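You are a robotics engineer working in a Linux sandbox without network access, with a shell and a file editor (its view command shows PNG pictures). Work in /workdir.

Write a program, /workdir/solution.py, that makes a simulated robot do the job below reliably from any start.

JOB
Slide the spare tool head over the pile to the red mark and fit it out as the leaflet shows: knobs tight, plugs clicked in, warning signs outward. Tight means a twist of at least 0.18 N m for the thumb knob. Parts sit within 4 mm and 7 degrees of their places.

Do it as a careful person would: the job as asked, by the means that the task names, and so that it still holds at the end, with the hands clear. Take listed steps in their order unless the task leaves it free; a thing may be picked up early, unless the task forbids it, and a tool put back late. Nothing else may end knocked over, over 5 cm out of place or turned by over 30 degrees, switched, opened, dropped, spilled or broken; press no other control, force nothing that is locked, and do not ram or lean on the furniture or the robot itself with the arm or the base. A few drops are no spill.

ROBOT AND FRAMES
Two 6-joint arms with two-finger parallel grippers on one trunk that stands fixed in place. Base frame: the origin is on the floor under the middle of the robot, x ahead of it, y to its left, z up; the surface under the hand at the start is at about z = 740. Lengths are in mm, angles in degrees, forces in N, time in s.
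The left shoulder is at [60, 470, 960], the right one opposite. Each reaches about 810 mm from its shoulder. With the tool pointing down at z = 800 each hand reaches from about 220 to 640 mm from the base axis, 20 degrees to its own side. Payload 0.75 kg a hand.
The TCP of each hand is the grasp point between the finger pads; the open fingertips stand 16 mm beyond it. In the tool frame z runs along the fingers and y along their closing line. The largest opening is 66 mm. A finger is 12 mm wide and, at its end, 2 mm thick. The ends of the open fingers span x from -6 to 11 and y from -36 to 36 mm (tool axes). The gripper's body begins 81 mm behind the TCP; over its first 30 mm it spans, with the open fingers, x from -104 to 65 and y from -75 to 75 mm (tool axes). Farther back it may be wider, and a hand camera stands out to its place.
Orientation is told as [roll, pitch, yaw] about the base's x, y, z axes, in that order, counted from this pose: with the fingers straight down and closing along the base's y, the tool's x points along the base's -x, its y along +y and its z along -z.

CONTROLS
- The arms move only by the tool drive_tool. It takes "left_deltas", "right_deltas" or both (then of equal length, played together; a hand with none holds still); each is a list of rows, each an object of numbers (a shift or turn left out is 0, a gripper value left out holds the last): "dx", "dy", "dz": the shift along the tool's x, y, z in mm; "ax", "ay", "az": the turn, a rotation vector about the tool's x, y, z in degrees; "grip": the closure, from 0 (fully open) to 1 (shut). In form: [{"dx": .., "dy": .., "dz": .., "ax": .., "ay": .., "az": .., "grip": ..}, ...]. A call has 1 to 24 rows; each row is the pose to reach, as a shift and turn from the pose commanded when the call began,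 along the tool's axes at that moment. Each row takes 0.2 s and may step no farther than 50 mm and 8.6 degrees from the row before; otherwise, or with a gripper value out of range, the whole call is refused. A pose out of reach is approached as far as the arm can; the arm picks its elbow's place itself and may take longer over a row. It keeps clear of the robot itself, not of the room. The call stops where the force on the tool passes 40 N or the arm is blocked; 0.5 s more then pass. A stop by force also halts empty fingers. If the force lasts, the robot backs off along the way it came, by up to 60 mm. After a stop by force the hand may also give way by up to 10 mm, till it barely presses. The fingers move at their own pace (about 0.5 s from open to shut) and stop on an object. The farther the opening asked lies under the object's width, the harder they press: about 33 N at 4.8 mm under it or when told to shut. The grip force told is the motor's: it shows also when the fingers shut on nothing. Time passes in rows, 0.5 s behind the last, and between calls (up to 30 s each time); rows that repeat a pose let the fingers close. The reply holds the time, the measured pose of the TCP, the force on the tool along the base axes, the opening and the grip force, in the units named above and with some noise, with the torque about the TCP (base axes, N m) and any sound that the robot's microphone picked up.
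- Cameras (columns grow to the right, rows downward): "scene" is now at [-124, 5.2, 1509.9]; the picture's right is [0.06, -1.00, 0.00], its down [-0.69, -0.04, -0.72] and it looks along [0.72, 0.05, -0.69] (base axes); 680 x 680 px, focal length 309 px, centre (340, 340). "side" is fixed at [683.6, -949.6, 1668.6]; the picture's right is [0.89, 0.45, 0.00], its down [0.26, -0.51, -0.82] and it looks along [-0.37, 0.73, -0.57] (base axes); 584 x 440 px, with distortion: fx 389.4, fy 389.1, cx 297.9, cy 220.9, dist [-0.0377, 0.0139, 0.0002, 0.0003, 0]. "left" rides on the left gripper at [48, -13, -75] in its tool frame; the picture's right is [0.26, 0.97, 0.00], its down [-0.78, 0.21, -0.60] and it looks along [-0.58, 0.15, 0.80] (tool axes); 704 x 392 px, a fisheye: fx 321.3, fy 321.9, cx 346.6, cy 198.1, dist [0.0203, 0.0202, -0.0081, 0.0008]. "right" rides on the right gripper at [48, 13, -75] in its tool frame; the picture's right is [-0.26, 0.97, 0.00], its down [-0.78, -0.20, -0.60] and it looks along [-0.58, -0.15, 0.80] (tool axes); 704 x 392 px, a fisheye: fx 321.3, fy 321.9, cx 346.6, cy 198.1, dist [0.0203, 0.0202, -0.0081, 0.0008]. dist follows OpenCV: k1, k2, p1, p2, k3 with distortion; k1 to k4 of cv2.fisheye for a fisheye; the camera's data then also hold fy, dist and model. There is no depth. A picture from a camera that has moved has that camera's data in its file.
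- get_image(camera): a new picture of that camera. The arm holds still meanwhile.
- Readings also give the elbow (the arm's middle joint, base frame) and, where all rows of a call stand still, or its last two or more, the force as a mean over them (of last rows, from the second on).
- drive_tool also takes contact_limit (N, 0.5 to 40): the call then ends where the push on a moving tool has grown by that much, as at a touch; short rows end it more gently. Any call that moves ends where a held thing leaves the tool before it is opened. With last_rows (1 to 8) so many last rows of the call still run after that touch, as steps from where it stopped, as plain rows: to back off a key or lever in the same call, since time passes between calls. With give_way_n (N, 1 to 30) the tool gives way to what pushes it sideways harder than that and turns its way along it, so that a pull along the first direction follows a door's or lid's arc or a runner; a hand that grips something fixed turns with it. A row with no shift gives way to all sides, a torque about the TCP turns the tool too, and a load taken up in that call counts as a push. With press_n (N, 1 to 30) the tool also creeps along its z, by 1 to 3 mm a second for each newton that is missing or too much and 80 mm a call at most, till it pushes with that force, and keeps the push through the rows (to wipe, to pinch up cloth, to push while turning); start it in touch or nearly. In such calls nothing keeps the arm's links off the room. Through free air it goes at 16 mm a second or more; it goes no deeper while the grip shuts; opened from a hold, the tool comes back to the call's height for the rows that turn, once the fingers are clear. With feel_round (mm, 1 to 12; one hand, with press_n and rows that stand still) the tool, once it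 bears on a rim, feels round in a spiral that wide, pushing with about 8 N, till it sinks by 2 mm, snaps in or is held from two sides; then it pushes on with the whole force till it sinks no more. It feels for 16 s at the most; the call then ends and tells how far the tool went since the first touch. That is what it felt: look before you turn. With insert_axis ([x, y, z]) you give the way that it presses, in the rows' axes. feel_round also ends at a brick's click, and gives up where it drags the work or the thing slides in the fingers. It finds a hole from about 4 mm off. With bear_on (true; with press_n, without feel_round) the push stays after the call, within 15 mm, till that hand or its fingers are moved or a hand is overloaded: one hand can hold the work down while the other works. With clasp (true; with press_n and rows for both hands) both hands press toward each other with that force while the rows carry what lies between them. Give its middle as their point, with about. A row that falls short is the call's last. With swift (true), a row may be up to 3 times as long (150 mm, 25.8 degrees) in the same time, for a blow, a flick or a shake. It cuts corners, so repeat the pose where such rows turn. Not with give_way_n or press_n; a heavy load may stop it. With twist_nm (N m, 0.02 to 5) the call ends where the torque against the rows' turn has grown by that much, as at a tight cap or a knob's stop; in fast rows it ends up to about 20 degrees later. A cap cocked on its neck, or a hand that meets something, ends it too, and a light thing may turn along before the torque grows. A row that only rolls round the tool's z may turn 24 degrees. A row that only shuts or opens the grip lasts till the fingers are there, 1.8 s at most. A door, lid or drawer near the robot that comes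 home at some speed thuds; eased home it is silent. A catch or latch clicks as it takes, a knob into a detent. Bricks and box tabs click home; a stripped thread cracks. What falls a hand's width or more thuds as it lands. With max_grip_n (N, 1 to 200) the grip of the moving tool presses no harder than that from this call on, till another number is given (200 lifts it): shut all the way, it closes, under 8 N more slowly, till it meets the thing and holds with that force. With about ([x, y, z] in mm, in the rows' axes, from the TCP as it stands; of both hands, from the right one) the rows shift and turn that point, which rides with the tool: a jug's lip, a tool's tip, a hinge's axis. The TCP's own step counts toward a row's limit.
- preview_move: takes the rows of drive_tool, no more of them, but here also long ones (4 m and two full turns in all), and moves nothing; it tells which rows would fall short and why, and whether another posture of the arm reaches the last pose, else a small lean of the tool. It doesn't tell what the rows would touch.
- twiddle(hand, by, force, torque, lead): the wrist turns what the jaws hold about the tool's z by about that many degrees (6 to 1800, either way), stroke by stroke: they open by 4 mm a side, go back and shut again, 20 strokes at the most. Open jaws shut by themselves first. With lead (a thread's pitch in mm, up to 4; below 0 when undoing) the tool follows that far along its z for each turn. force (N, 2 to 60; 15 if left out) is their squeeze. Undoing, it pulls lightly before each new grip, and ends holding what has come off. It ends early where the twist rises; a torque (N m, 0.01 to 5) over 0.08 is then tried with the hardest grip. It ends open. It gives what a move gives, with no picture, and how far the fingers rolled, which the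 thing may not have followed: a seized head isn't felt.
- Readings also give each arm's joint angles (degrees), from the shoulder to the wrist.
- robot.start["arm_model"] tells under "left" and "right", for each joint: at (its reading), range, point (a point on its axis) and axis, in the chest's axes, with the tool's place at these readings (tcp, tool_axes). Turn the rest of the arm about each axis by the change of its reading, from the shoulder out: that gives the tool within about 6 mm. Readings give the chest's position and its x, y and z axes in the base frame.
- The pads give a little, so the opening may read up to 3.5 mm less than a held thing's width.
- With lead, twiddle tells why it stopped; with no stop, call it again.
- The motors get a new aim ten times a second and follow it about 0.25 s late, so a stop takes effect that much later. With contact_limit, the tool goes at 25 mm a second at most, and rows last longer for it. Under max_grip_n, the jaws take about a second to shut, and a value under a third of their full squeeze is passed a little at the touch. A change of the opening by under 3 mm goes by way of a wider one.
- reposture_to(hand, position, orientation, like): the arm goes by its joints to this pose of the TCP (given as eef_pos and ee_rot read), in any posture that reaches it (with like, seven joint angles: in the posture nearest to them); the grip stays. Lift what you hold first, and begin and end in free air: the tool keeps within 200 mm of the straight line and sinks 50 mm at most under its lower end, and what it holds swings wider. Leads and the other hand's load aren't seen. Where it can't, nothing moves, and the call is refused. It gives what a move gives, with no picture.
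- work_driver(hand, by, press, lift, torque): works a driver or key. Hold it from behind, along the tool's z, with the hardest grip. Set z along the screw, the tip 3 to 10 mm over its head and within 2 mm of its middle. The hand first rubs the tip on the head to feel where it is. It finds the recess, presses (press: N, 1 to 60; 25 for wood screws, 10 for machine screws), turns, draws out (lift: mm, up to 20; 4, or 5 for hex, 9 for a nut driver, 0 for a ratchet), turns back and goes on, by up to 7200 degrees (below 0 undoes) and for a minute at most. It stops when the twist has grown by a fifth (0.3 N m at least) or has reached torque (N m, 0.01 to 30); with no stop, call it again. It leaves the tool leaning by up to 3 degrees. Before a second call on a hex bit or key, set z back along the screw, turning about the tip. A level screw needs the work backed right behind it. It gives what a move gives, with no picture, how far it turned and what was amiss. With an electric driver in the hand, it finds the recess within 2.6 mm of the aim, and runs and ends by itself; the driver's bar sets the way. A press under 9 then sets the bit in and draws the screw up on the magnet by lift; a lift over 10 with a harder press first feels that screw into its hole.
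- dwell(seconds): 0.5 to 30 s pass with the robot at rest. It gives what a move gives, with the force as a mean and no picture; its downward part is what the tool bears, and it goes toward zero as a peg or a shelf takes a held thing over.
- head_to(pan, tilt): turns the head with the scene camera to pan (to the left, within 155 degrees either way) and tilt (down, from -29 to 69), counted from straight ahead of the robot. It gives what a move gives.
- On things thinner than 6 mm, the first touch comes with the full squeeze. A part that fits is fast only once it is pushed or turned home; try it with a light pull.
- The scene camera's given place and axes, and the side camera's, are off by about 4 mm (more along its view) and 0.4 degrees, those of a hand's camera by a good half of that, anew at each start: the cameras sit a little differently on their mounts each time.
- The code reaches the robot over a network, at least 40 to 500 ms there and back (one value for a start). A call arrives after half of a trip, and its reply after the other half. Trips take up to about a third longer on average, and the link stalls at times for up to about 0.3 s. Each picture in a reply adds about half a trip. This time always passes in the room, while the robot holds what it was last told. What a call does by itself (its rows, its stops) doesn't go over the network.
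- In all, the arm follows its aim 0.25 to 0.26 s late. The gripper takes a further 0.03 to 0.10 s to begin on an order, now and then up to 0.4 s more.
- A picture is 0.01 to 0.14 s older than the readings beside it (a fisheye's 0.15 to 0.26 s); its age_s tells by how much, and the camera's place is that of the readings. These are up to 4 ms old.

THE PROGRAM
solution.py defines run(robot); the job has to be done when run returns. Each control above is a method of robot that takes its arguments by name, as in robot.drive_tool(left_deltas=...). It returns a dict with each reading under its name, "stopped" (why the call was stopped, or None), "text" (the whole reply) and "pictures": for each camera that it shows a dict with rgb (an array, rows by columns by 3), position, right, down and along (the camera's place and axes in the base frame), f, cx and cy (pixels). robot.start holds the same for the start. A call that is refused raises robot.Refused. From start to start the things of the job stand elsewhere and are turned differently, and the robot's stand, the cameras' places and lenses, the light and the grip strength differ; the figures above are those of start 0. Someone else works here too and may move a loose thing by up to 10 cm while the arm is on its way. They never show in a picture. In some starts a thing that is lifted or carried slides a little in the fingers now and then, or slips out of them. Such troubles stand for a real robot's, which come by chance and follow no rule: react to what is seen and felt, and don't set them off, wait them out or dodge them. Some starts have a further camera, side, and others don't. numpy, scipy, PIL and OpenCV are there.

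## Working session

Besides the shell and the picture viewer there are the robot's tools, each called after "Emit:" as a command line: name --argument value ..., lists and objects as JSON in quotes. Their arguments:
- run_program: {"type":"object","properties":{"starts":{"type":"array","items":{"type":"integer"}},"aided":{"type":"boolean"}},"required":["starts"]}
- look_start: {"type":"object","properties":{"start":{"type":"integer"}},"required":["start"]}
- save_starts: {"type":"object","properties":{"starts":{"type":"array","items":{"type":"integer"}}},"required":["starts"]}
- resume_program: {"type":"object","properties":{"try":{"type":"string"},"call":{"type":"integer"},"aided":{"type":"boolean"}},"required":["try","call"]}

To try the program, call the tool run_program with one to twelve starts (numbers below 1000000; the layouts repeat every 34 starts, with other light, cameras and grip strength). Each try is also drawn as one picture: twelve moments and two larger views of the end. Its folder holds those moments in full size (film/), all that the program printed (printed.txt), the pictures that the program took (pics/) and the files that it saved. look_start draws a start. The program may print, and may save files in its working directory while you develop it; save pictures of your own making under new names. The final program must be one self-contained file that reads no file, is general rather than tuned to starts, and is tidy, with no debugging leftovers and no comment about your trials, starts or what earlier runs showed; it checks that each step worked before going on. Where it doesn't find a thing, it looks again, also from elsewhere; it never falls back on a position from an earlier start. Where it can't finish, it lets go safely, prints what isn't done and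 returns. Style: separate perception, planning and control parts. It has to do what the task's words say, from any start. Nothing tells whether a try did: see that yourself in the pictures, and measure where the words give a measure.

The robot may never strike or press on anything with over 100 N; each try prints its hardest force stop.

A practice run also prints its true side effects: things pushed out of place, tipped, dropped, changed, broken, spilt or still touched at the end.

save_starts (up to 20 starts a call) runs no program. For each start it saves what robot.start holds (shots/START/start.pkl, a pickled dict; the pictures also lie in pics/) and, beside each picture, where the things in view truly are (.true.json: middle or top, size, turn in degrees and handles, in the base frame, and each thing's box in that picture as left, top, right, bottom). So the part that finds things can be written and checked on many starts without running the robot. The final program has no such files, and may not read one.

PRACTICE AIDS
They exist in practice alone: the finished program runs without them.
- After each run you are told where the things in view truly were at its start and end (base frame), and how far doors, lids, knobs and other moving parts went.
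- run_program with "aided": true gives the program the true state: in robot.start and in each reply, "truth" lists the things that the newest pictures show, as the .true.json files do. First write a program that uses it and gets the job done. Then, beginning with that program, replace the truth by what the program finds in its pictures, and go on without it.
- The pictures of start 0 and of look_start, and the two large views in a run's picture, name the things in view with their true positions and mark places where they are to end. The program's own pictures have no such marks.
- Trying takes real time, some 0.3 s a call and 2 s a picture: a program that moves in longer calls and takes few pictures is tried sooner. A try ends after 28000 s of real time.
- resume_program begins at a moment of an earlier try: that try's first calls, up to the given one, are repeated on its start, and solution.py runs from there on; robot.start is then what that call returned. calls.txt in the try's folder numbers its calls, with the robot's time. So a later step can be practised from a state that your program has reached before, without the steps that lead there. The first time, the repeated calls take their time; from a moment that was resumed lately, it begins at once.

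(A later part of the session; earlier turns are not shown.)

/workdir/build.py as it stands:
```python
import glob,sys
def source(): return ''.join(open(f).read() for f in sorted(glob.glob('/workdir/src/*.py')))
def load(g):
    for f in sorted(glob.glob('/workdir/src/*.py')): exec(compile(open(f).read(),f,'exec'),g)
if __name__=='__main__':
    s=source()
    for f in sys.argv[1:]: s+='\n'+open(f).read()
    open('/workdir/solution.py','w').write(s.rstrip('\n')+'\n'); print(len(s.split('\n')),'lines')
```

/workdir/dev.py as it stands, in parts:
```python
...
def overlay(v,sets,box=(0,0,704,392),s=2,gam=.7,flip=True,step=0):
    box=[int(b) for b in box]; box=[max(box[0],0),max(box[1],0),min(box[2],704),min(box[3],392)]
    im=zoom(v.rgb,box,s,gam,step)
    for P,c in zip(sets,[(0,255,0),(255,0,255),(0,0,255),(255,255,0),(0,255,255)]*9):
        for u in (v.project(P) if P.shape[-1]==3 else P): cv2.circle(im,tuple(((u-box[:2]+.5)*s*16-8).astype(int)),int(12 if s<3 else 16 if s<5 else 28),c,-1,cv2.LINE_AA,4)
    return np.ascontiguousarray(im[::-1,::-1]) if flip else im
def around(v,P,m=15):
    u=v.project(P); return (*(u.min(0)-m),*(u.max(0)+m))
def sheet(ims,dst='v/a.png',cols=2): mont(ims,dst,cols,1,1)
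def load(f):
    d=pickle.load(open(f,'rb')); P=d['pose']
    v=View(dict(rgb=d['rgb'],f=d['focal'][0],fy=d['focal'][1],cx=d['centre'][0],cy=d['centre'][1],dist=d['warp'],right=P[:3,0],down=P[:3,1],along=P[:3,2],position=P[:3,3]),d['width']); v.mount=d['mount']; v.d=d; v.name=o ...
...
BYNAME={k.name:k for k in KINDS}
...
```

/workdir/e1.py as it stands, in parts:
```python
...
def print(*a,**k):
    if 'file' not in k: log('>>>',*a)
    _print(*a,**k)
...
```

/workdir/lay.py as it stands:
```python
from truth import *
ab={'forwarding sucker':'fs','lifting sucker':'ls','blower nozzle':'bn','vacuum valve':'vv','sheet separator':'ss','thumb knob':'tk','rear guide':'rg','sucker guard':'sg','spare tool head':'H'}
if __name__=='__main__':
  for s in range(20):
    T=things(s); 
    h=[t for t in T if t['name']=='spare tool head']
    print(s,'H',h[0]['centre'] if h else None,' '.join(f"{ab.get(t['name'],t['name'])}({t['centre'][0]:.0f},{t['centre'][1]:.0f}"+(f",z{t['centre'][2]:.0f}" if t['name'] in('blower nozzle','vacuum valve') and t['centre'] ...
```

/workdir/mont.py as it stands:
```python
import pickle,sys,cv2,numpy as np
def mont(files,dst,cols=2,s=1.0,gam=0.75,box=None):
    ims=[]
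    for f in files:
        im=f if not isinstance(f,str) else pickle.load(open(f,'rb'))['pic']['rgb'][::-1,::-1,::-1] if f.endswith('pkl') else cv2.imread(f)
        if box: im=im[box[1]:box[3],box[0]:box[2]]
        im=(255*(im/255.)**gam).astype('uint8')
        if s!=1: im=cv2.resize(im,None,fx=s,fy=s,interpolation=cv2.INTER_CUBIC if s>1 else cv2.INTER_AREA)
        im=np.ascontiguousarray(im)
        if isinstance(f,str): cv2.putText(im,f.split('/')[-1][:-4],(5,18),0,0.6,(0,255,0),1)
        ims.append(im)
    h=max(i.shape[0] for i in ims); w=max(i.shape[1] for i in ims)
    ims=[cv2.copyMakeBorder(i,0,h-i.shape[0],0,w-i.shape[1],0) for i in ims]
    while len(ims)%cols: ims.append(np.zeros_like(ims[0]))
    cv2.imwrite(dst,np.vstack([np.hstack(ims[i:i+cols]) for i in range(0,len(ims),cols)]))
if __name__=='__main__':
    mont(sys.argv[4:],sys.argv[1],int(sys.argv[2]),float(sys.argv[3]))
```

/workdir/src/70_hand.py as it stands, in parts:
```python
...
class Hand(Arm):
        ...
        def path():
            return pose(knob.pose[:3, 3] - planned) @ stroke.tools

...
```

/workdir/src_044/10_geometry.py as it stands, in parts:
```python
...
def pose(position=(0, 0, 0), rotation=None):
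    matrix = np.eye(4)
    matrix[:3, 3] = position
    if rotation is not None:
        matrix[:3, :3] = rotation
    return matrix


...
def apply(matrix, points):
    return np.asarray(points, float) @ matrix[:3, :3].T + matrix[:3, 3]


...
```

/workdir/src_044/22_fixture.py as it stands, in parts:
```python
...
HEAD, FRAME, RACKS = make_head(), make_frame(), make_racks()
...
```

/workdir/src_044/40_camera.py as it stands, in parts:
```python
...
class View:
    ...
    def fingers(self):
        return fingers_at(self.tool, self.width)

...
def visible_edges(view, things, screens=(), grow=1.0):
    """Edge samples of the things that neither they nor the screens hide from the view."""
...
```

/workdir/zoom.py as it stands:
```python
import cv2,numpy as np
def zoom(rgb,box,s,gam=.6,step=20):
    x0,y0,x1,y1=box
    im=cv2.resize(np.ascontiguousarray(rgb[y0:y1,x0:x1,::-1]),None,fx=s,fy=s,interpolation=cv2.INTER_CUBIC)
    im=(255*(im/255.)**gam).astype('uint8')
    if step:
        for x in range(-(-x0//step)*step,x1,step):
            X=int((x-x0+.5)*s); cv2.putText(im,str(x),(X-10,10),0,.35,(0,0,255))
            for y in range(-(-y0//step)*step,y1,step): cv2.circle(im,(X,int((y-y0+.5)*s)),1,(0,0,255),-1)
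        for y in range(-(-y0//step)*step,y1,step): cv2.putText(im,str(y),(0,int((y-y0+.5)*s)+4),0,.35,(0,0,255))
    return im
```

```bash
cd /workdir; cat dev.py | head -60; grep -h "seated" runs/04[0-6]*/log.txt runs/03[3-9]*/log.txt | awk '{k=$3; s=$(NF-3); n[k]++; a[k]=a[k]" "s} END{for(k in a) print k, n[k], a[k]}' | python3 -c "
import sys,numpy as np
for l in sys.stdin:
    p=l.split(); v=np.array(list(map(float,p[2:]))); print(p[0],len(v),np.percentile(v,[2,10,25,50,75,90]).round(2))"
```

```text
import build,pickle,os,sys,time,glob,json
build.load(globals())
from zoom import zoom
from mont import mont
np.set_printoptions(suppress=True,precision=2,linewidth=170)
R0=np.diag([-1.,1,-1])
def cap(f):
    d=pickle.load(open(f,'rb')); v=View(d['pic']); v.state=d['state']; v.side=d['side']; v.truth=d.get('truth'); v.width=v.state[v.side+'_width']
    v.rtool=pose(v.state[v.side+'_eef_pos'],Rotation.from_euler('xyz',v.state[v.side+'_ee_rot'],degrees=True).as_matrix()@R0)
    v.mount=inverse(v.rtool)@v.read_pose; v.name=os.path.basename(f)[:-4]
    return v
def overlay(v,sets,box=(0,0,704,392),s=2,gam=.7,flip=True,step=0):
    box=[int(b) for b in box]; box=[max(box[0],0),max(box[1],0),min(box[2],704),min(box[3],392)]
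    im=zoom(v.rgb,box,s,gam,step)
    for P,c in zip(sets,[(0,255,0),(255,0,255),(0,0,255),(255,255,0),(0,255,255)]*9):
        for u in (v.project(P) if P.shape[-1]==3 else P): cv2.circle(im,tuple(((u-box[:2]+.5)*s*16-8).astype(int)),int(12 if s<3 else 16 if s<5 else 28),c,-1,cv2.LINE_AA,4)
    return np.ascontiguousarray(im[::-1,::-1]) if flip else im
def around(v,P,m=15):
    u=v.project(P); return (*(u.min(0)-m),*(u.max(0)+m))
def sheet(ims,dst='v/a.png',cols=2): mont(ims,dst,cols,1,1)
def load(f):
    d=pickle.load(open(f,'rb')); P=d['pose']
    v=View(dict(rgb=d['rgb'],f=d['focal'][0],fy=d['focal'][1],cx=d['centre'][0],cy=d['centre'][1],dist=d['warp'],right=P[:3,0],down=P[:3,1],along=P[:3,2],position=P[:3,3]),d['width']); v.mount=d['mount']; v.d=d; v.name=os.path.basename(f)[:-4]; return v
def caps(run,pat=''): return [load(f) for f in sorted(glob.glob(f'runs/{run}*/cap/*{pat}*.pkl'))]
BYNAME={k.name:k for k in KINDS}
def show(run,nums,s=1,cols=2,box=None,head=-40,dst='v/a.png',fix=True):
    ims=[]
    for v in caps(run):
        if int(v.name[:3]) not in nums: continue
        sets=[np.zeros((0,3))]*2
        th=[(BYNAME[v.d['kind']].body,v.d['where'])] if 'kind' in v.d else []
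        if fix: sets=[visible_edges(v,[(HEAD,pose((0,head,0)))],v.fingers()+th)[0],visible_edges(v,[(FRAME,np.eye(4)),(RACKS,np.eye(4))],v.fingers()+th+[(HEAD,pose((0,head,0)))])[0]]
        if th: sets.append(visible_edges(v,th,v.fingers())[0])
        im=overlay(v,sets,box or (0,0,704,392),s=s); cv2.putText(im,v.name,(5,18),0,.6,(0,255,255),2); ims.append(im)
    sheet(ims,dst,cols)
fs 4 [0.57 0.57 0.58 0.6  0.64 0.66]
ss 27 [0.07 0.11 0.64 0.69 0.77 0.79]
sg 25 [0.4  0.42 0.47 0.63 0.74 0.8 ]
```

```bash
cd /workdir; cat st.py; cat lg.py; ls runs | awk -F_ '{a[$1]=a[$1]" "$2} END{for(k in a) print k,a[k]}' | sort | tail -18; grep -h "seated" runs/03[0-9]*/log.txt | head -3
```

```text
"entry statistics: python st.py RUN.."
import sys,glob,re,numpy as np,collections
np.set_printoptions(suppress=True,precision=1,linewidth=170)
D=collections.defaultdict(list); S=[]
for r in sys.argv[1:]:
  for d in sorted(glob.glob(f'runs/{r}*')):
    L=open(d+'/log.txt').read().split('\n'); k=None
    for i,l in enumerate(L):
        if l.startswith('== '): w=l.split(); k=w[1]; side=w[3][0] if len(w)>3 else ''; first=True
        elif 'tip to' in l and L[i-1].startswith('   settle'):
            n=np.array(re.findall(r'-?\d+\.\d',l),float); s=np.array(re.findall(r'-?\d+\.\d',L[i-1]),float)[3:]
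            m=n[3:6]-n[:3]; o=1 if side=='l' else -1
            D[k].append((first,m[2]<2.5,*m,*s,m[1]*o,s[1]*o)); first=False
for k,v in D.items():
    v=np.array(v); f=v[v[:,0]>0]; ok=v[v[:,1]>0]
    print(k,'first',int(f[:,1].sum()),'/',len(f),'all',len(v),'in: mean',ok[:,[2,8,4]].mean(0),'sd',ok[:,2:5].std(0),'hover mean',v[:,[5,9,7]].mean(0),'sd',v[:,5:8].std(0))
"summary of runs: python lg.py RUN"
import sys,glob,re
for d in sorted(glob.glob(f'runs/{sys.argv[1]}*')):
    out=[]; cur=None
    for l in open(d+'/log.txt'):
        if l.startswith('== searched'): out.append('S('+l.split()[2]+l[l.index('missing')+7:].strip().replace('[]','')+')')
        elif l.startswith('== slide'): out.append('slide')
        elif l.startswith('== tighten'): w=l.split(); cur=[f'T{w[2][0]}{w[3]}',0,'']; out.append(cur)
        elif l.startswith('=='): w=l.split(); cur=[w[1]+w[2]+w[3][0]+'+'*(int(w[4])-1),0,'']; out.append(cur)
        elif l.startswith('>>>'): out.append('<'+l[4:].strip().replace('Trying again: ','')+'>')
        elif 'tip to' in l and cur and cur[0][0]!='T':
            m=re.findall(r'-?\d+\.\d',l); 
            if prev.startswith('   settle'): cur[1]+=1
        elif 'twist' in l and cur: cur[2]=':'+l.split()[1]
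        elif l.startswith('   !') and 'snap' not in l: out.append('!'+l[l.index('['):][:70].strip())
        elif l.startswith('real') or 'Error' in l: out.append(l.strip())
        prev=l
    print(d[5:],' '.join(o if isinstance(o,str) else o[0]+(f'x{o[1]}' if o[1]>1 else '')+o[2] for o in out))
023  start10 start3
024  start10
025  start10
026  start10
027  start12
028  start0 start11 start16 start17 start2 start4 start6 start7
029  start10 start13 start15 start3
030  start10 start13 start15 start3
031  start13 start18 start3 start5 start8 start9
032  start1 start14 start16 start17 start19 start2 start6 start8
037  start0 start11 start12 start19 start4 start7
038  start11 start19 start4 start7
039  start4 start7
040  start11 start12 start4 start7
043  start0 start11 start12 start4 start7
044  start0 start11 start12 start4 start7
045  start10 start12 start13 start15 start18 start5
046  start10 start12 start13 start15 start18 start5
   [33] seated ss [0.6 -0.6 0.5 0.2 -1.4 -7.5] z 35.2 0.77 213 cam 0.73
   [34] seated ss [2.2 1.2 1.2 0.1 -1.9 0.2] z 35.9 0.73 274 cam 0.8
   [42] seated ss [4.1 1.2 1.0 0.2 -3.9 0.1] z 35.7 0.87 117 cam 0.78
```

```bash
cd /workdir; python st.py 030 031 032; python lg.py 031; python lg.py 032; grep -h "seated" runs/03[012]*/log.txt | awk '{k=$3; s=$(NF-3); a[k]=a[k]" "s} END{for(k in a) print k, a[k]}' | python3 -c "
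import sys,numpy as np
for l in sys.stdin:
    p=l.split(); v=np.array(list(map(float,p[1:]))); print(p[0],len(v),np.percentile(v,[2,10,25,50,75,90]).round(2))"; grep -h "seated sg" runs/03[012]*/log.txt
```

```text
ss first 32 / 34 all 35 in: mean [-0.4  0.3 -0.6] sd [0.6 0.6 1.1] hover mean [-0.  -0.  -0.2] sd [0.4 0.4 0.8]
tk first 29 / 32 all 37 in: mean [0.2 0.2 0.2] sd [0.3 0.4 0.5] hover mean [-0.1  0.   0. ] sd [0.5 0.5 1.2]
ls first 30 / 30 all 31 in: mean [-0.2  0.4 -0.6] sd [0.7 0.8 1.3] hover mean [-0.1  0.1  0.1] sd [0.5 0.5 1.2]
fs first 27 / 28 all 29 in: mean [-0.2  0.3 -0.3] sd [0.6 0.7 1.1] hover mean [-0.   0.1 -0. ] sd [0.5 0.5 1. ]
vv first 12 / 12 all 12 in: mean [ 0.2 -0.1  0.7] sd [0.3 0.3 1.2] hover mean [-0.1  0.  -0.2] sd [0.4 0.6 1.2]
bn first 24 / 26 all 32 in: mean [-0.1  0.  -0.1] sd [0.4 0.4 0.8] hover mean [0.  0.1 0.1] sd [0.5 0.5 0.8]
sg first 10 / 12 all 24 in: mean [-0.4  0.  -0.2] sd [0.4 1.  1.2] hover mean [-0.  -0.2  0.1] sd [0.8 0.6 1.2]
rg first 16 / 24 all 47 in: mean [-0.3  0.1 -0.3] sd [0.6 0.7 1.5] hover mean [ 0.1  0.  -0. ] sd [0.6 0.6 1.3]
031_start13 S(26) slide ss1l ss0r tk0r Tr0:0.41 tk1rx4 Tl0:0.46 ls1l ls0l fs1l fs0r vv0l bn0r bn1r slide sg0r rg0r rg1r slide <The head stands at the mark and is fitted out.> real time 1040 robot 1032.1
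031_start18 S(26) slide ss1l ss0r tk0r Tr0:0.37 tk1r Tl0:0.45 ls1l ls0l fs1l fs0l vv0r bn0r bn1l sg0r rg0r rg1r+ rg1l <The head stands at the mark and is fitted out.> real time 1058 robot 1148.8
031_start3 S(26) slide ss0r square0r ss1r+ ss1l tk0r Tr12:0.42 tk1l Tl0:0.48 ls1l ls0l fs1l fs0l !['heard: thud', 'stopped in row 9 (left hand): the held thing left the <the forwarding sucker slipped out of the left hand.> S(3) fs0l vv0l bn1l slide bn0l sg0rx8 rg0r rg1r+ rg1lx4 <the rear guide has slid too far in the fingers.> rg1l <the rear guide is not where it was.> S(3) <Not done: 1 x rear guide not fitted.> real time 1401 robot 1677.1
031_start5 S(26) slide ss0r ss1r+ ss1l tk0r Tr0:0.5 tk1l Tl0:0.57 ls1l ls0l fs1l fs0r vv0l bn0l bn1l <the blower nozzle is not where it was.> S(3) bn1l sg0r rg0r rg1r+ rg1l <The head stands at the mark and is fitted out.> real time 1121 robot 1214.9
031_start8 S(26) slide ss0r square0r ss1rx2 square0r tk1r Tr0:0.6 tk0r Tr0:0.66 ls0l+ ls0r ls1l+ ls1r fs0r fs1l+ fs1r vv0r bn1r bn0r sg0r rg0rx2 rg1rx8 <the rear guide has slid too far in the fingers.> rg1r <the rear guide is not where it was.> S(3) <Not done: 1 x rear guide not fitted.> real time 1309 robot 1468.3
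031_start9 S(26) slide ss0r ss1r square0l tk0r Tr0:0.35 tk1l Tl0:0.25 ls1l ls0l fs0r !['heard: thud', 'stopped in row 9 (right hand): the held thing left th <the forwarding sucker slipped out of the right hand.> !['heard: thud'] S(21['fs']) fs1l <Not done: 1 x forwarding sucker not fitted; 1 x vacuum valve not fitted; 2 x blower nozzle not fitted; 1 x sucker guard not fitted; 2 x rear guide not fitted.> real time 947 robot 1057.4
032_start1 S(26) slide ss0r ss1r square0l tk0r Tr0:0.46 tk1r Tl24:0.47 ls1l ls0l fs1l fs0l+ fs0r vv0r bn0r slide bn1l slide sg0rx5 rg0rx2 rg1r+ rg1lx4 <The head stands at the mark and is fitted out.> real time 1763 robot 1897.9
032_start14 S(26) slide ss0r ss1l tk0r Tl12:0.4 tk1l Tl0:0.53 ls1l ls0l fs1l fs0l vv0l bn1l bn0l <the blower nozzle is not where it was.> S(3) bn0l <the blower nozzle is not where it was.> S(3) bn0l <the blower nozzle is not where it was.> S(3) bn0l sg0r rg0r rg1r+ rg1lx7 <The head stands at the mark and is fitted out.> real time 1799 robot 1910.3
032_start16 S(26) slide ss1r ss0r square0r tk0r Tr0:0.35 tk1r Tl12:0.6 ls1l ls0lx2 fs1l fs0l+ fs0r vv0l <the vacuum valve is not where it was.> S(3) bn1lx2 bn0l <Not done: 1 x vacuum valve not fitted; 1 x sucker guard not fitted; 2 x rear guide not fitted.> real time 1208 robot 1268.9
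032_start17 
032_start19 S(26) slide ss0r ss1r <the sheet separator was missed by the fingers.> S(3) ss1r+ ss1r tk1r Tr0:0.48 tk0r Tr0:0.48 ls1r ls0r fs1l fs0l+ !['stopped in row 10 (left hand): the held thing left the tool; the com <the forwarding sucker slipped out of the left hand.> S(21['fs']) <Not done: 1 x forwarding sucker not fitted; 1 x vacuum valve not fitted; 2 x blower nozzle not fitted; 1 x sucker guard not fitted; 2 x rear guide not fitted.> real time 1159 robot 1360.8
032_start2 S(26) slide ss0r square0r ss1l tk0r Tr0:0.45 tk1rx2 Tl0:0.53 ls1l ls0l fs1l fs0l+ <the forwarding sucker is not where it was.> S(3) fs0l+ <the forwarding sucker is not where it was.> S(3) fs0l+ <the forwarding sucker was missed by the fingers.> S(3) fs0l+ <the forwarding sucker is not where it was.> S(3) fs0l+ fs0r vv0l bn0lx5 bn1l sg0rx2 rg0r rg1r+ rg1l <The head stands at the mark and is fitted out.> real time 1780 robot 1824.0
032_start6 S(29) slide ss0r ss1r tk0r Tr0:0.47 tk1r Tl0:0.48 ls1l ls0r fs1l fs0l vv0l+ vv0r bn0r bn1r sg0r rg0r rg1r+ rg1l <The head stands at the mark and is fitted out.> real time 1464 robot 1518.1
032_start8 S(26) slide ss0r square0r ss1r tk1r Tr0:0.48 tk0r Tr0:0.56 ls0l+ ls1r ls0l+ ls0r fs0r fs1l+ fs1r vv0r <the vacuum valve is not where it was.> S(3) vv0r bn1r bn0rx2 sg0r rg0rx2 rg1rx2 <The head stands at the mark and is fitted out.> real time 1640 robot 1741.2
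bn 26 [0.7  0.74 0.78 0.84 0.88 0.91]
vv 12 [0.63 0.66 0.81 0.83 0.86 0.88]
ls 30 [0.7  0.73 0.76 0.79 0.83 0.87]
tk 324 [0.51 0.63 0.66 0.69 0.73 0.77]
rg 22 [0.56 0.59 0.65 0.68 0.73 0.78]
fs 32 [0.48 0.52 0.58 0.63 0.68 0.72]
ss 46 [0.56 0.62 0.67 0.71 0.78 0.82]
sg 16 [0.38 0.55 0.7  0.71 0.73 0.75]
   [130] seated sg [0.1 -0.0 1.3 0.3 0.0 -0.2] z 101.3 0.71 153 cam 0.74
   [132] seated sg [-0.1 -0.2 0.3 -0.4 0.3 -0.2] z 100.3 0.75 141 cam 0.54
   [134] seated sg [0.0 -0.0 -1.2 0.4 -0.1 -0.1] z 98.8 0.75 146 cam 0.73
   [127] seated sg [-0.2 -0.0 -4.9 -0.2 0.3 0.1] z 95.1 0.75 129 cam 0.68
   [128] seated sg [-0.1 -0.9 0.7 0.3 0.8 0.7] z 100.7 0.68 158 cam 0.66
   [162] seated sg [0.6 -0.1 -7.0 0.1 0.8 0.3] z 93.0 0.35 117 cam 0.63
   [163] seated sg [-0.1 -0.2 0.5 0.0 -3.5 -0.7] z 100.5 0.71 156 cam 0.66
   [137] seated sg [-1.1 0.2 0.4 -0.2 0.6 -0.4] z 100.4 0.73 128 cam 0.74
   [145] seated sg [-0.6 0.1 -2.4 -0.3 -0.3 -0.3] z 97.6 0.7 136 cam 0.65
   [145] seated sg [0.2 -0.1 -7.1 0.1 1.0 -1.3] z 92.9 0.44 125 cam 0.75
   [146] seated sg [-0.4 -0.3 0.4 0.3 5.1 0.3] z 100.4 0.74 156 cam 0.61
   [139] seated sg [-0.4 -0.1 1.0 -0.6 0.6 -0.1] z 101.0 0.65 132 cam 0.62
   [156] seated sg [-0.5 0.2 -0.1 0.9 0.8 -0.1] z 99.9 0.7 121 cam 0.72
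   [127] seated sg [0.3 0.1 -0.9 -1.0 -0.2 -0.2] z 99.1 0.73 147 cam 0.71
   [138] seated sg [-0.6 0.0 -3.9 0.3 -0.1 -0.7] z 96.1 0.71 132 cam 0.69
   [139] seated sg [-0.4 -0.5 0.3 0.5 0.9 -0.0] z 100.3 0.7 156 cam 0.6
```

```bash
cd /workdir; grep -l "feel_round" runs/*/solution.py *.py 2>/dev/null; grep -l "press_n" runs/*/solution.py *.py 2>/dev/null; for r in 032_start14 032_start1; do sed -n '/^== rg 1 left 1/,$p' runs/$r/log.txt | cut -c1-140 | grep -vE "squeeze" | head -52; done
```

```text
== rg 1 left 1 g 8 20/-40 20/-0 cost 0.7 t 1712.7
   [150] pre [0.8 0.3 0.1 0.2 -0.3 -0.1] 0.81 135 cam (0.66, 289)
   [151] pre [-0.9 0.2 0.9 -0.3 -0.4 1.0] 0.71 139 cam (0.67, 214)
   [152] held [0.7 -0.7 -1.8 -0.6 -0.6 -0.5] 0.76 129 cam 0.67 w 25.4
   [153] held [-0.2 -0.1 0.3 0.0 0.3 1.0] 0.64 126 cam 0.72 w 25.4
   [154] held [-1.0 0.1 1.1 0.2 4.1 -1.0] 0.74 127 cam 0.71 w 25.4
   [155] held [-0.0 0.0 0.1 -0.0 0.9 -0.4] 0.73 128 cam 0.7 w 25.4
   [156] held [0.2 -0.0 -0.3 -0.1 0.9 -0.3] 0.66 127 cam 0.7 w 25.4
   [157] held [-0.2 0.0 0.3 0.1 -1.4 0.3] 0.69 127 cam 0.68 w 25.4
   settle [0.0 0.0 55.1] [0.3 -0.3 0.6]
   settle [0.0 0.0 55.1] [-0.3 0.1 -0.6]
   tip to [0.0 0.0 47.1] [2.0 -0.6 52.1] [6.0, -5.3, 10.1]
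   [158] held [0.0 -0.0 -0.6 -0.6 1.7 -0.0] 0.72 116 cam 0.69 w 25.4
   tip to [0.0 0.0 56.1] [-1.1 -0.2 55.7] [-9.9, 7.1, -2.4]
   tip to [0.0 0.0 63.1] [1.2 -1.2 64.6] [-7.3, 5.2, -4.7]
   [159] held [0.0 -0.0 -0.1 -0.1 0.3 -0.2] 0.7 125 cam 0.71 w 25.4
   settle [0.0 0.0 55.1] [0.0 0.1 -0.0]
   settle [0.0 0.0 55.1] [0.8 0.4 0.8]
   tip to [0.0 0.0 47.1] [4.6 -0.6 52.2] [4.7, -3.6, 13.5]
   [160] held [-0.3 -0.0 -0.1 -0.0 3.4 0.9] 0.76 118 cam 0.69 w 25.6
   tip to [0.0 0.0 56.1] [-1.9 -0.1 53.1] [-8.4, 7.2, -0.5]
   tip to [1.0 0.0 63.1] [-0.8 -0.4 61.6] [-7.7, 5.8, -3.9]
   [161] held [-0.1 -0.0 0.1 -0.0 0.2 -0.0] 0.72 129 cam 0.69 w 25.6
   [162] held [0.1 -0.0 -0.2 0.0 -0.0 0.0] 0.7 129 cam 0.69 w 25.6
   settle [1.0 0.0 55.1] [-0.6 0.8 -1.5]
   settle [1.0 0.0 55.1] [0.6 -1.0 0.9]
   tip to [1.0 0.0 47.1] [4.3 -0.8 52.3] [4.1, -4.2, 11.2]
   [163] held [0.1 0.0 -0.6 -0.1 3.1 -0.1] 0.79 122 cam 0.69 w 25.6
   tip to [1.0 0.0 56.1] [-1.2 0.8 53.2] [-10.5, 7.9, -1.3]
   tip to [0.5 0.9 63.1] [0.8 0.4 63.1] [-5.6, 3.5, -4.8]
   [164] held [-0.2 -0.0 0.2 -0.0 -0.0 0.1] 0.77 131 cam 0.67 w 25.6
   [165] held [0.0 -0.0 -0.1 0.1 0.3 -0.1] 0.73 130 cam 0.68 w 25.4
   settle [0.5 0.9 55.1] [-0.1 0.5 -0.6]
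   settle [0.5 0.9 55.1] [-0.1 0.1 -0.2]
   tip to [0.5 0.9 47.1] [3.2 0.3 52.5] [2.0, -2.6, 10.4]
   [166] held [0.2 0.1 -0.9 -0.2 1.6 -0.3] 0.77 127 cam 0.68 w 25.6
   tip to [0.5 0.9 56.1] [-0.7 -0.3 54.9] [-8.7, 7.0, -2.0]
   tip to [-0.5 0.9 63.1] [-0.6 1.4 62.5] [-2.6, 1.4, -7.4]
   [167] held [0.0 0.0 -0.0 0.1 -0.2 0.1] 0.71 132 cam 0.7 w 25.6
   [168] held [-0.2 -0.0 0.4 -0.1 0.1 -0.0] 0.77 132 cam 0.68 w 25.6
   settle [-0.5 0.9 55.1] [-0.7 0.7 -1.4]
   settle [-0.5 0.9 55.1] [0.2 -0.1 0.6]
   tip to [-0.5 0.9 47.1] [2.9 0.8 52.8] [2.9, -3.5, 12.5]
   [169] held [-0.0 -0.0 -0.5 0.0 2.6 0.3] 0.79 121 cam 0.67 w 25.6
   tip to [-0.5 0.9 56.1] [-2.9 0.7 54.1] [-9.9, 7.6, -1.5]
   tip to [-1.0 0.0 63.1] [-1.0 -0.2 63.7] [-4.5, 2.8, -5.8]
   [170] held [-0.2 -0.0 0.2 -0.1 -0.8 0.1] 0.78 129 cam 0.69 w 25.6
   [171] held [-0.0 -0.0 0.1 -0.0 1.0 -0.1] 0.77 128 cam 0.69 w 25.6
   [172] held [0.2 0.0 -0.5 0.1 -0.3 -0.0] 0.77 128 cam 0.68 w 25.6
   settle [-1.0 0.0 55.1] [0.0 1.4 -0.2]
   settle [-1.0 0.0 55.1] [0.8 -0.1 0.9]
   tip to [-1.0 0.0 47.1] [1.2 -0.7 53.0] [0.8, -1.1, 10.8]
== rg 1 left 1 g 74 40/-50 40/-90 cost 1.8 t 1757.2
   [160] pre [-0.7 0.1 0.3 -0.2 -0.1 0.6] 0.61 93 cam (0.65, 272)
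   [161] pre [-0.8 0.4 0.9 0.1 0.1 0.5] 0.74 127 cam (0.69, 189)
   [162] held [0.8 -0.8 -2.1 -0.6 -1.7 0.0] 0.63 113 cam 0.57 w 17.4
   [163] held [-1.2 0.2 1.4 0.2 1.3 -0.1] 0.54 111 cam 0.65 w 17.4
   [164] held [-0.5 0.1 0.7 0.1 0.9 -0.0] 0.58 111 cam 0.63 w 17.4
   [165] held [0.1 -0.0 -0.6 0.1 1.8 -0.2] 0.62 111 cam 0.67 w 17.4
   [166] held [0.0 0.0 -0.2 -0.1 -0.3 -0.1] 0.61 111 cam 0.63 w 17.4
   settle [0.0 0.0 55.1] [-0.5 0.2 -0.3]
   settle [0.0 0.0 55.1] [-0.2 0.2 0.1]
   tip to [0.0 0.0 47.1] [0.7 -0.9 52.8] [18.1, -8.6, 3.4]
   [167] held [-0.0 -0.1 0.2 0.2 0.5 0.2] 0.61 108 cam 0.68 w 17.4
   tip to [0.0 0.0 56.1] [-1.2 1.3 52.8] [-6.8, 3.8, -6.4]
   tip to [0.0 0.0 63.1] [-0.4 0.4 62.8] [-6.2, 3.8, -6.8]
   [168] held [0.0 0.1 -0.1 -0.1 -0.1 -0.2] 0.68 110 cam 0.66 w 17.4
   settle [0.0 0.0 55.1] [-0.7 -0.1 -0.3]
   settle [0.0 0.0 55.1] [0.0 -0.2 0.4]
   tip to [0.0 0.0 47.1] [1.2 -1.7 53.0] [13.7, -6.9, 7.5]
   [169] held [-0.1 -0.0 0.2 0.3 0.0 -0.0] 0.68 108 cam 0.72 w 17.4
   tip to [0.0 0.0 56.1] [-1.1 1.1 53.4] [-12.1, 7.2, -4.5]
   tip to [1.0 0.0 63.1] [1.9 1.1 63.3] [-13.4, 7.5, -3.7]
   [170] held [0.1 -0.0 -0.1 -0.1 0.2 -0.1] 0.69 110 cam 0.64 w 17.4
   settle [1.0 0.0 55.1] [-0.3 0.6 -0.2]
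   settle [1.0 0.0 55.1] [-0.2 0.3 -0.2]
   tip to [1.0 0.0 47.1] [1.7 -1.3 52.7] [11.2, -5.3, 10.4]
   [171] held [-0.1 0.1 -0.1 0.4 0.9 -0.6] 0.66 106 cam 0.7 w 17.4
   tip to [1.0 0.0 56.1] [0.7 1.9 53.4] [-17.7, 10.5, -1.6]
   tip to [0.5 0.9 63.1] [0.3 0.7 63.7] [-12.4, 8.7, -3.9]
   [172] held [0.1 0.0 -0.1 0.2 -0.0 0.2] 0.66 108 cam 0.67 w 17.4
   settle [0.5 0.9 55.1] [1.1 -1.0 1.9]
   settle [0.5 0.9 55.1] [-0.2 -0.1 -0.4]
   tip to [0.5 0.9 47.1] [-0.3 0.7 46.9] [2.9, -1.1, 2.5]
   [173] held [0.0 -0.0 -1.1 0.1 1.0 -0.4] 0.64 100 cam 0.66 w 17.4
   tip to [-0.5 2.3 32.4] [-0.6 2.6 31.3] [1.8, -2.0, 4.2]
   tip to [-0.5 2.3 16.3] [-0.5 3.1 14.4] [3.1, -1.9, 3.4]
   tip to [-0.5 2.3 4.0] [-0.7 2.1 2.3] [-0.6, 2.8, 5.1]
   [174] seated rg [-0.1 0.2 0.9 -0.5 -0.7 1.0] z 48.8 0.68 58 cam 0.66
>>> The head stands at the mark and is fitted out.
real time 1763 robot 1897.9
```

```bash
cd /workdir; cat > t1.py <<'E'
from dev import *
run=sys.argv[1]; nums=list(map(int,sys.argv[2:]))
ims=[]
for f in sorted(glob.glob(f'runs/{run}*/cap/*.pkl')):
    if int(os.path.basename(f)[:3]) not in nums: continue
    v=load(f); k=BYNAME[v.d['kind']]; w=v.d['where']; H=pose((0,v.d.get('head',-40),0))
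    tip=apply(w,k.tip); box=around(v,tip+np.array([[0,0,0.]]),55)
    th=[(k.body,w)]
    sets=[visible_edges(v,[(HEAD,H)],v.fingers()+th)[0],visible_edges(v,th,v.fingers())[0]]
    im=overlay(v,[],box,s=4); ims.append(im); im=overlay(v,sets,box,s=4); cv2.putText(im,v.name,(5,18),0,.6,(0,255,255),2); ims.append(im)
    print(v.name,tip,H[1,3])
sheet(ims,cols=4)
E
python t1.py 032_start14 157 158 160 163; sed -n '/^== rg 1 left 1/,$p' runs/032_start14/log.txt | tail -12
```

```text
157_held [-16.75  83.98 108.  ] -39.98974477428702
158_held [-16.21  83.28 100.33] -39.98974477428702
160_held [-14.9   83.09 100.46] -39.98974477428702
163_held [-15.94  82.4  100.8 ] -39.98974477428702
   tip to [-0.5 -0.9 63.1] [-1.1 -1.3 63.0] [-3.0, 3.0, -5.8]
   [174] held [-0.0 0.0 -0.0 -0.0 -1.0 0.1] 0.79 130 cam 0.69 w 25.6
   settle [-0.5 -0.9 55.1] [1.0 -2.0 1.1]
   settle [-0.5 -0.9 55.1] [-0.4 0.3 -0.7]
   tip to [-0.5 -0.9 47.1] [-1.6 -1.3 44.7] [-0.2, -0.4, 4.3]
   [175] held [0.1 -0.0 -0.1 0.3 1.7 -0.1] 0.77 112 cam 0.66 w 25.4
   tip to [-3.7 -1.4 29.6] [-3.6 -1.3 27.9] [1.9, -0.6, 3.4]
   tip to [-3.7 -1.4 12.9] [-2.7 -1.9 13.4] [3.4, -2.4, 4.6]
   tip to [-3.7 -1.4 4.0] [-2.0 -2.4 4.9] [4.8, -2.4, 5.3]
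   [176] seated rg [-0.5 -0.1 2.5 -0.2 -0.8 -1.6] z 50.4 0.78 75 cam 0.67
>>> The head stands at the mark and is fitted out.
real time 1799 robot 1910.3
```

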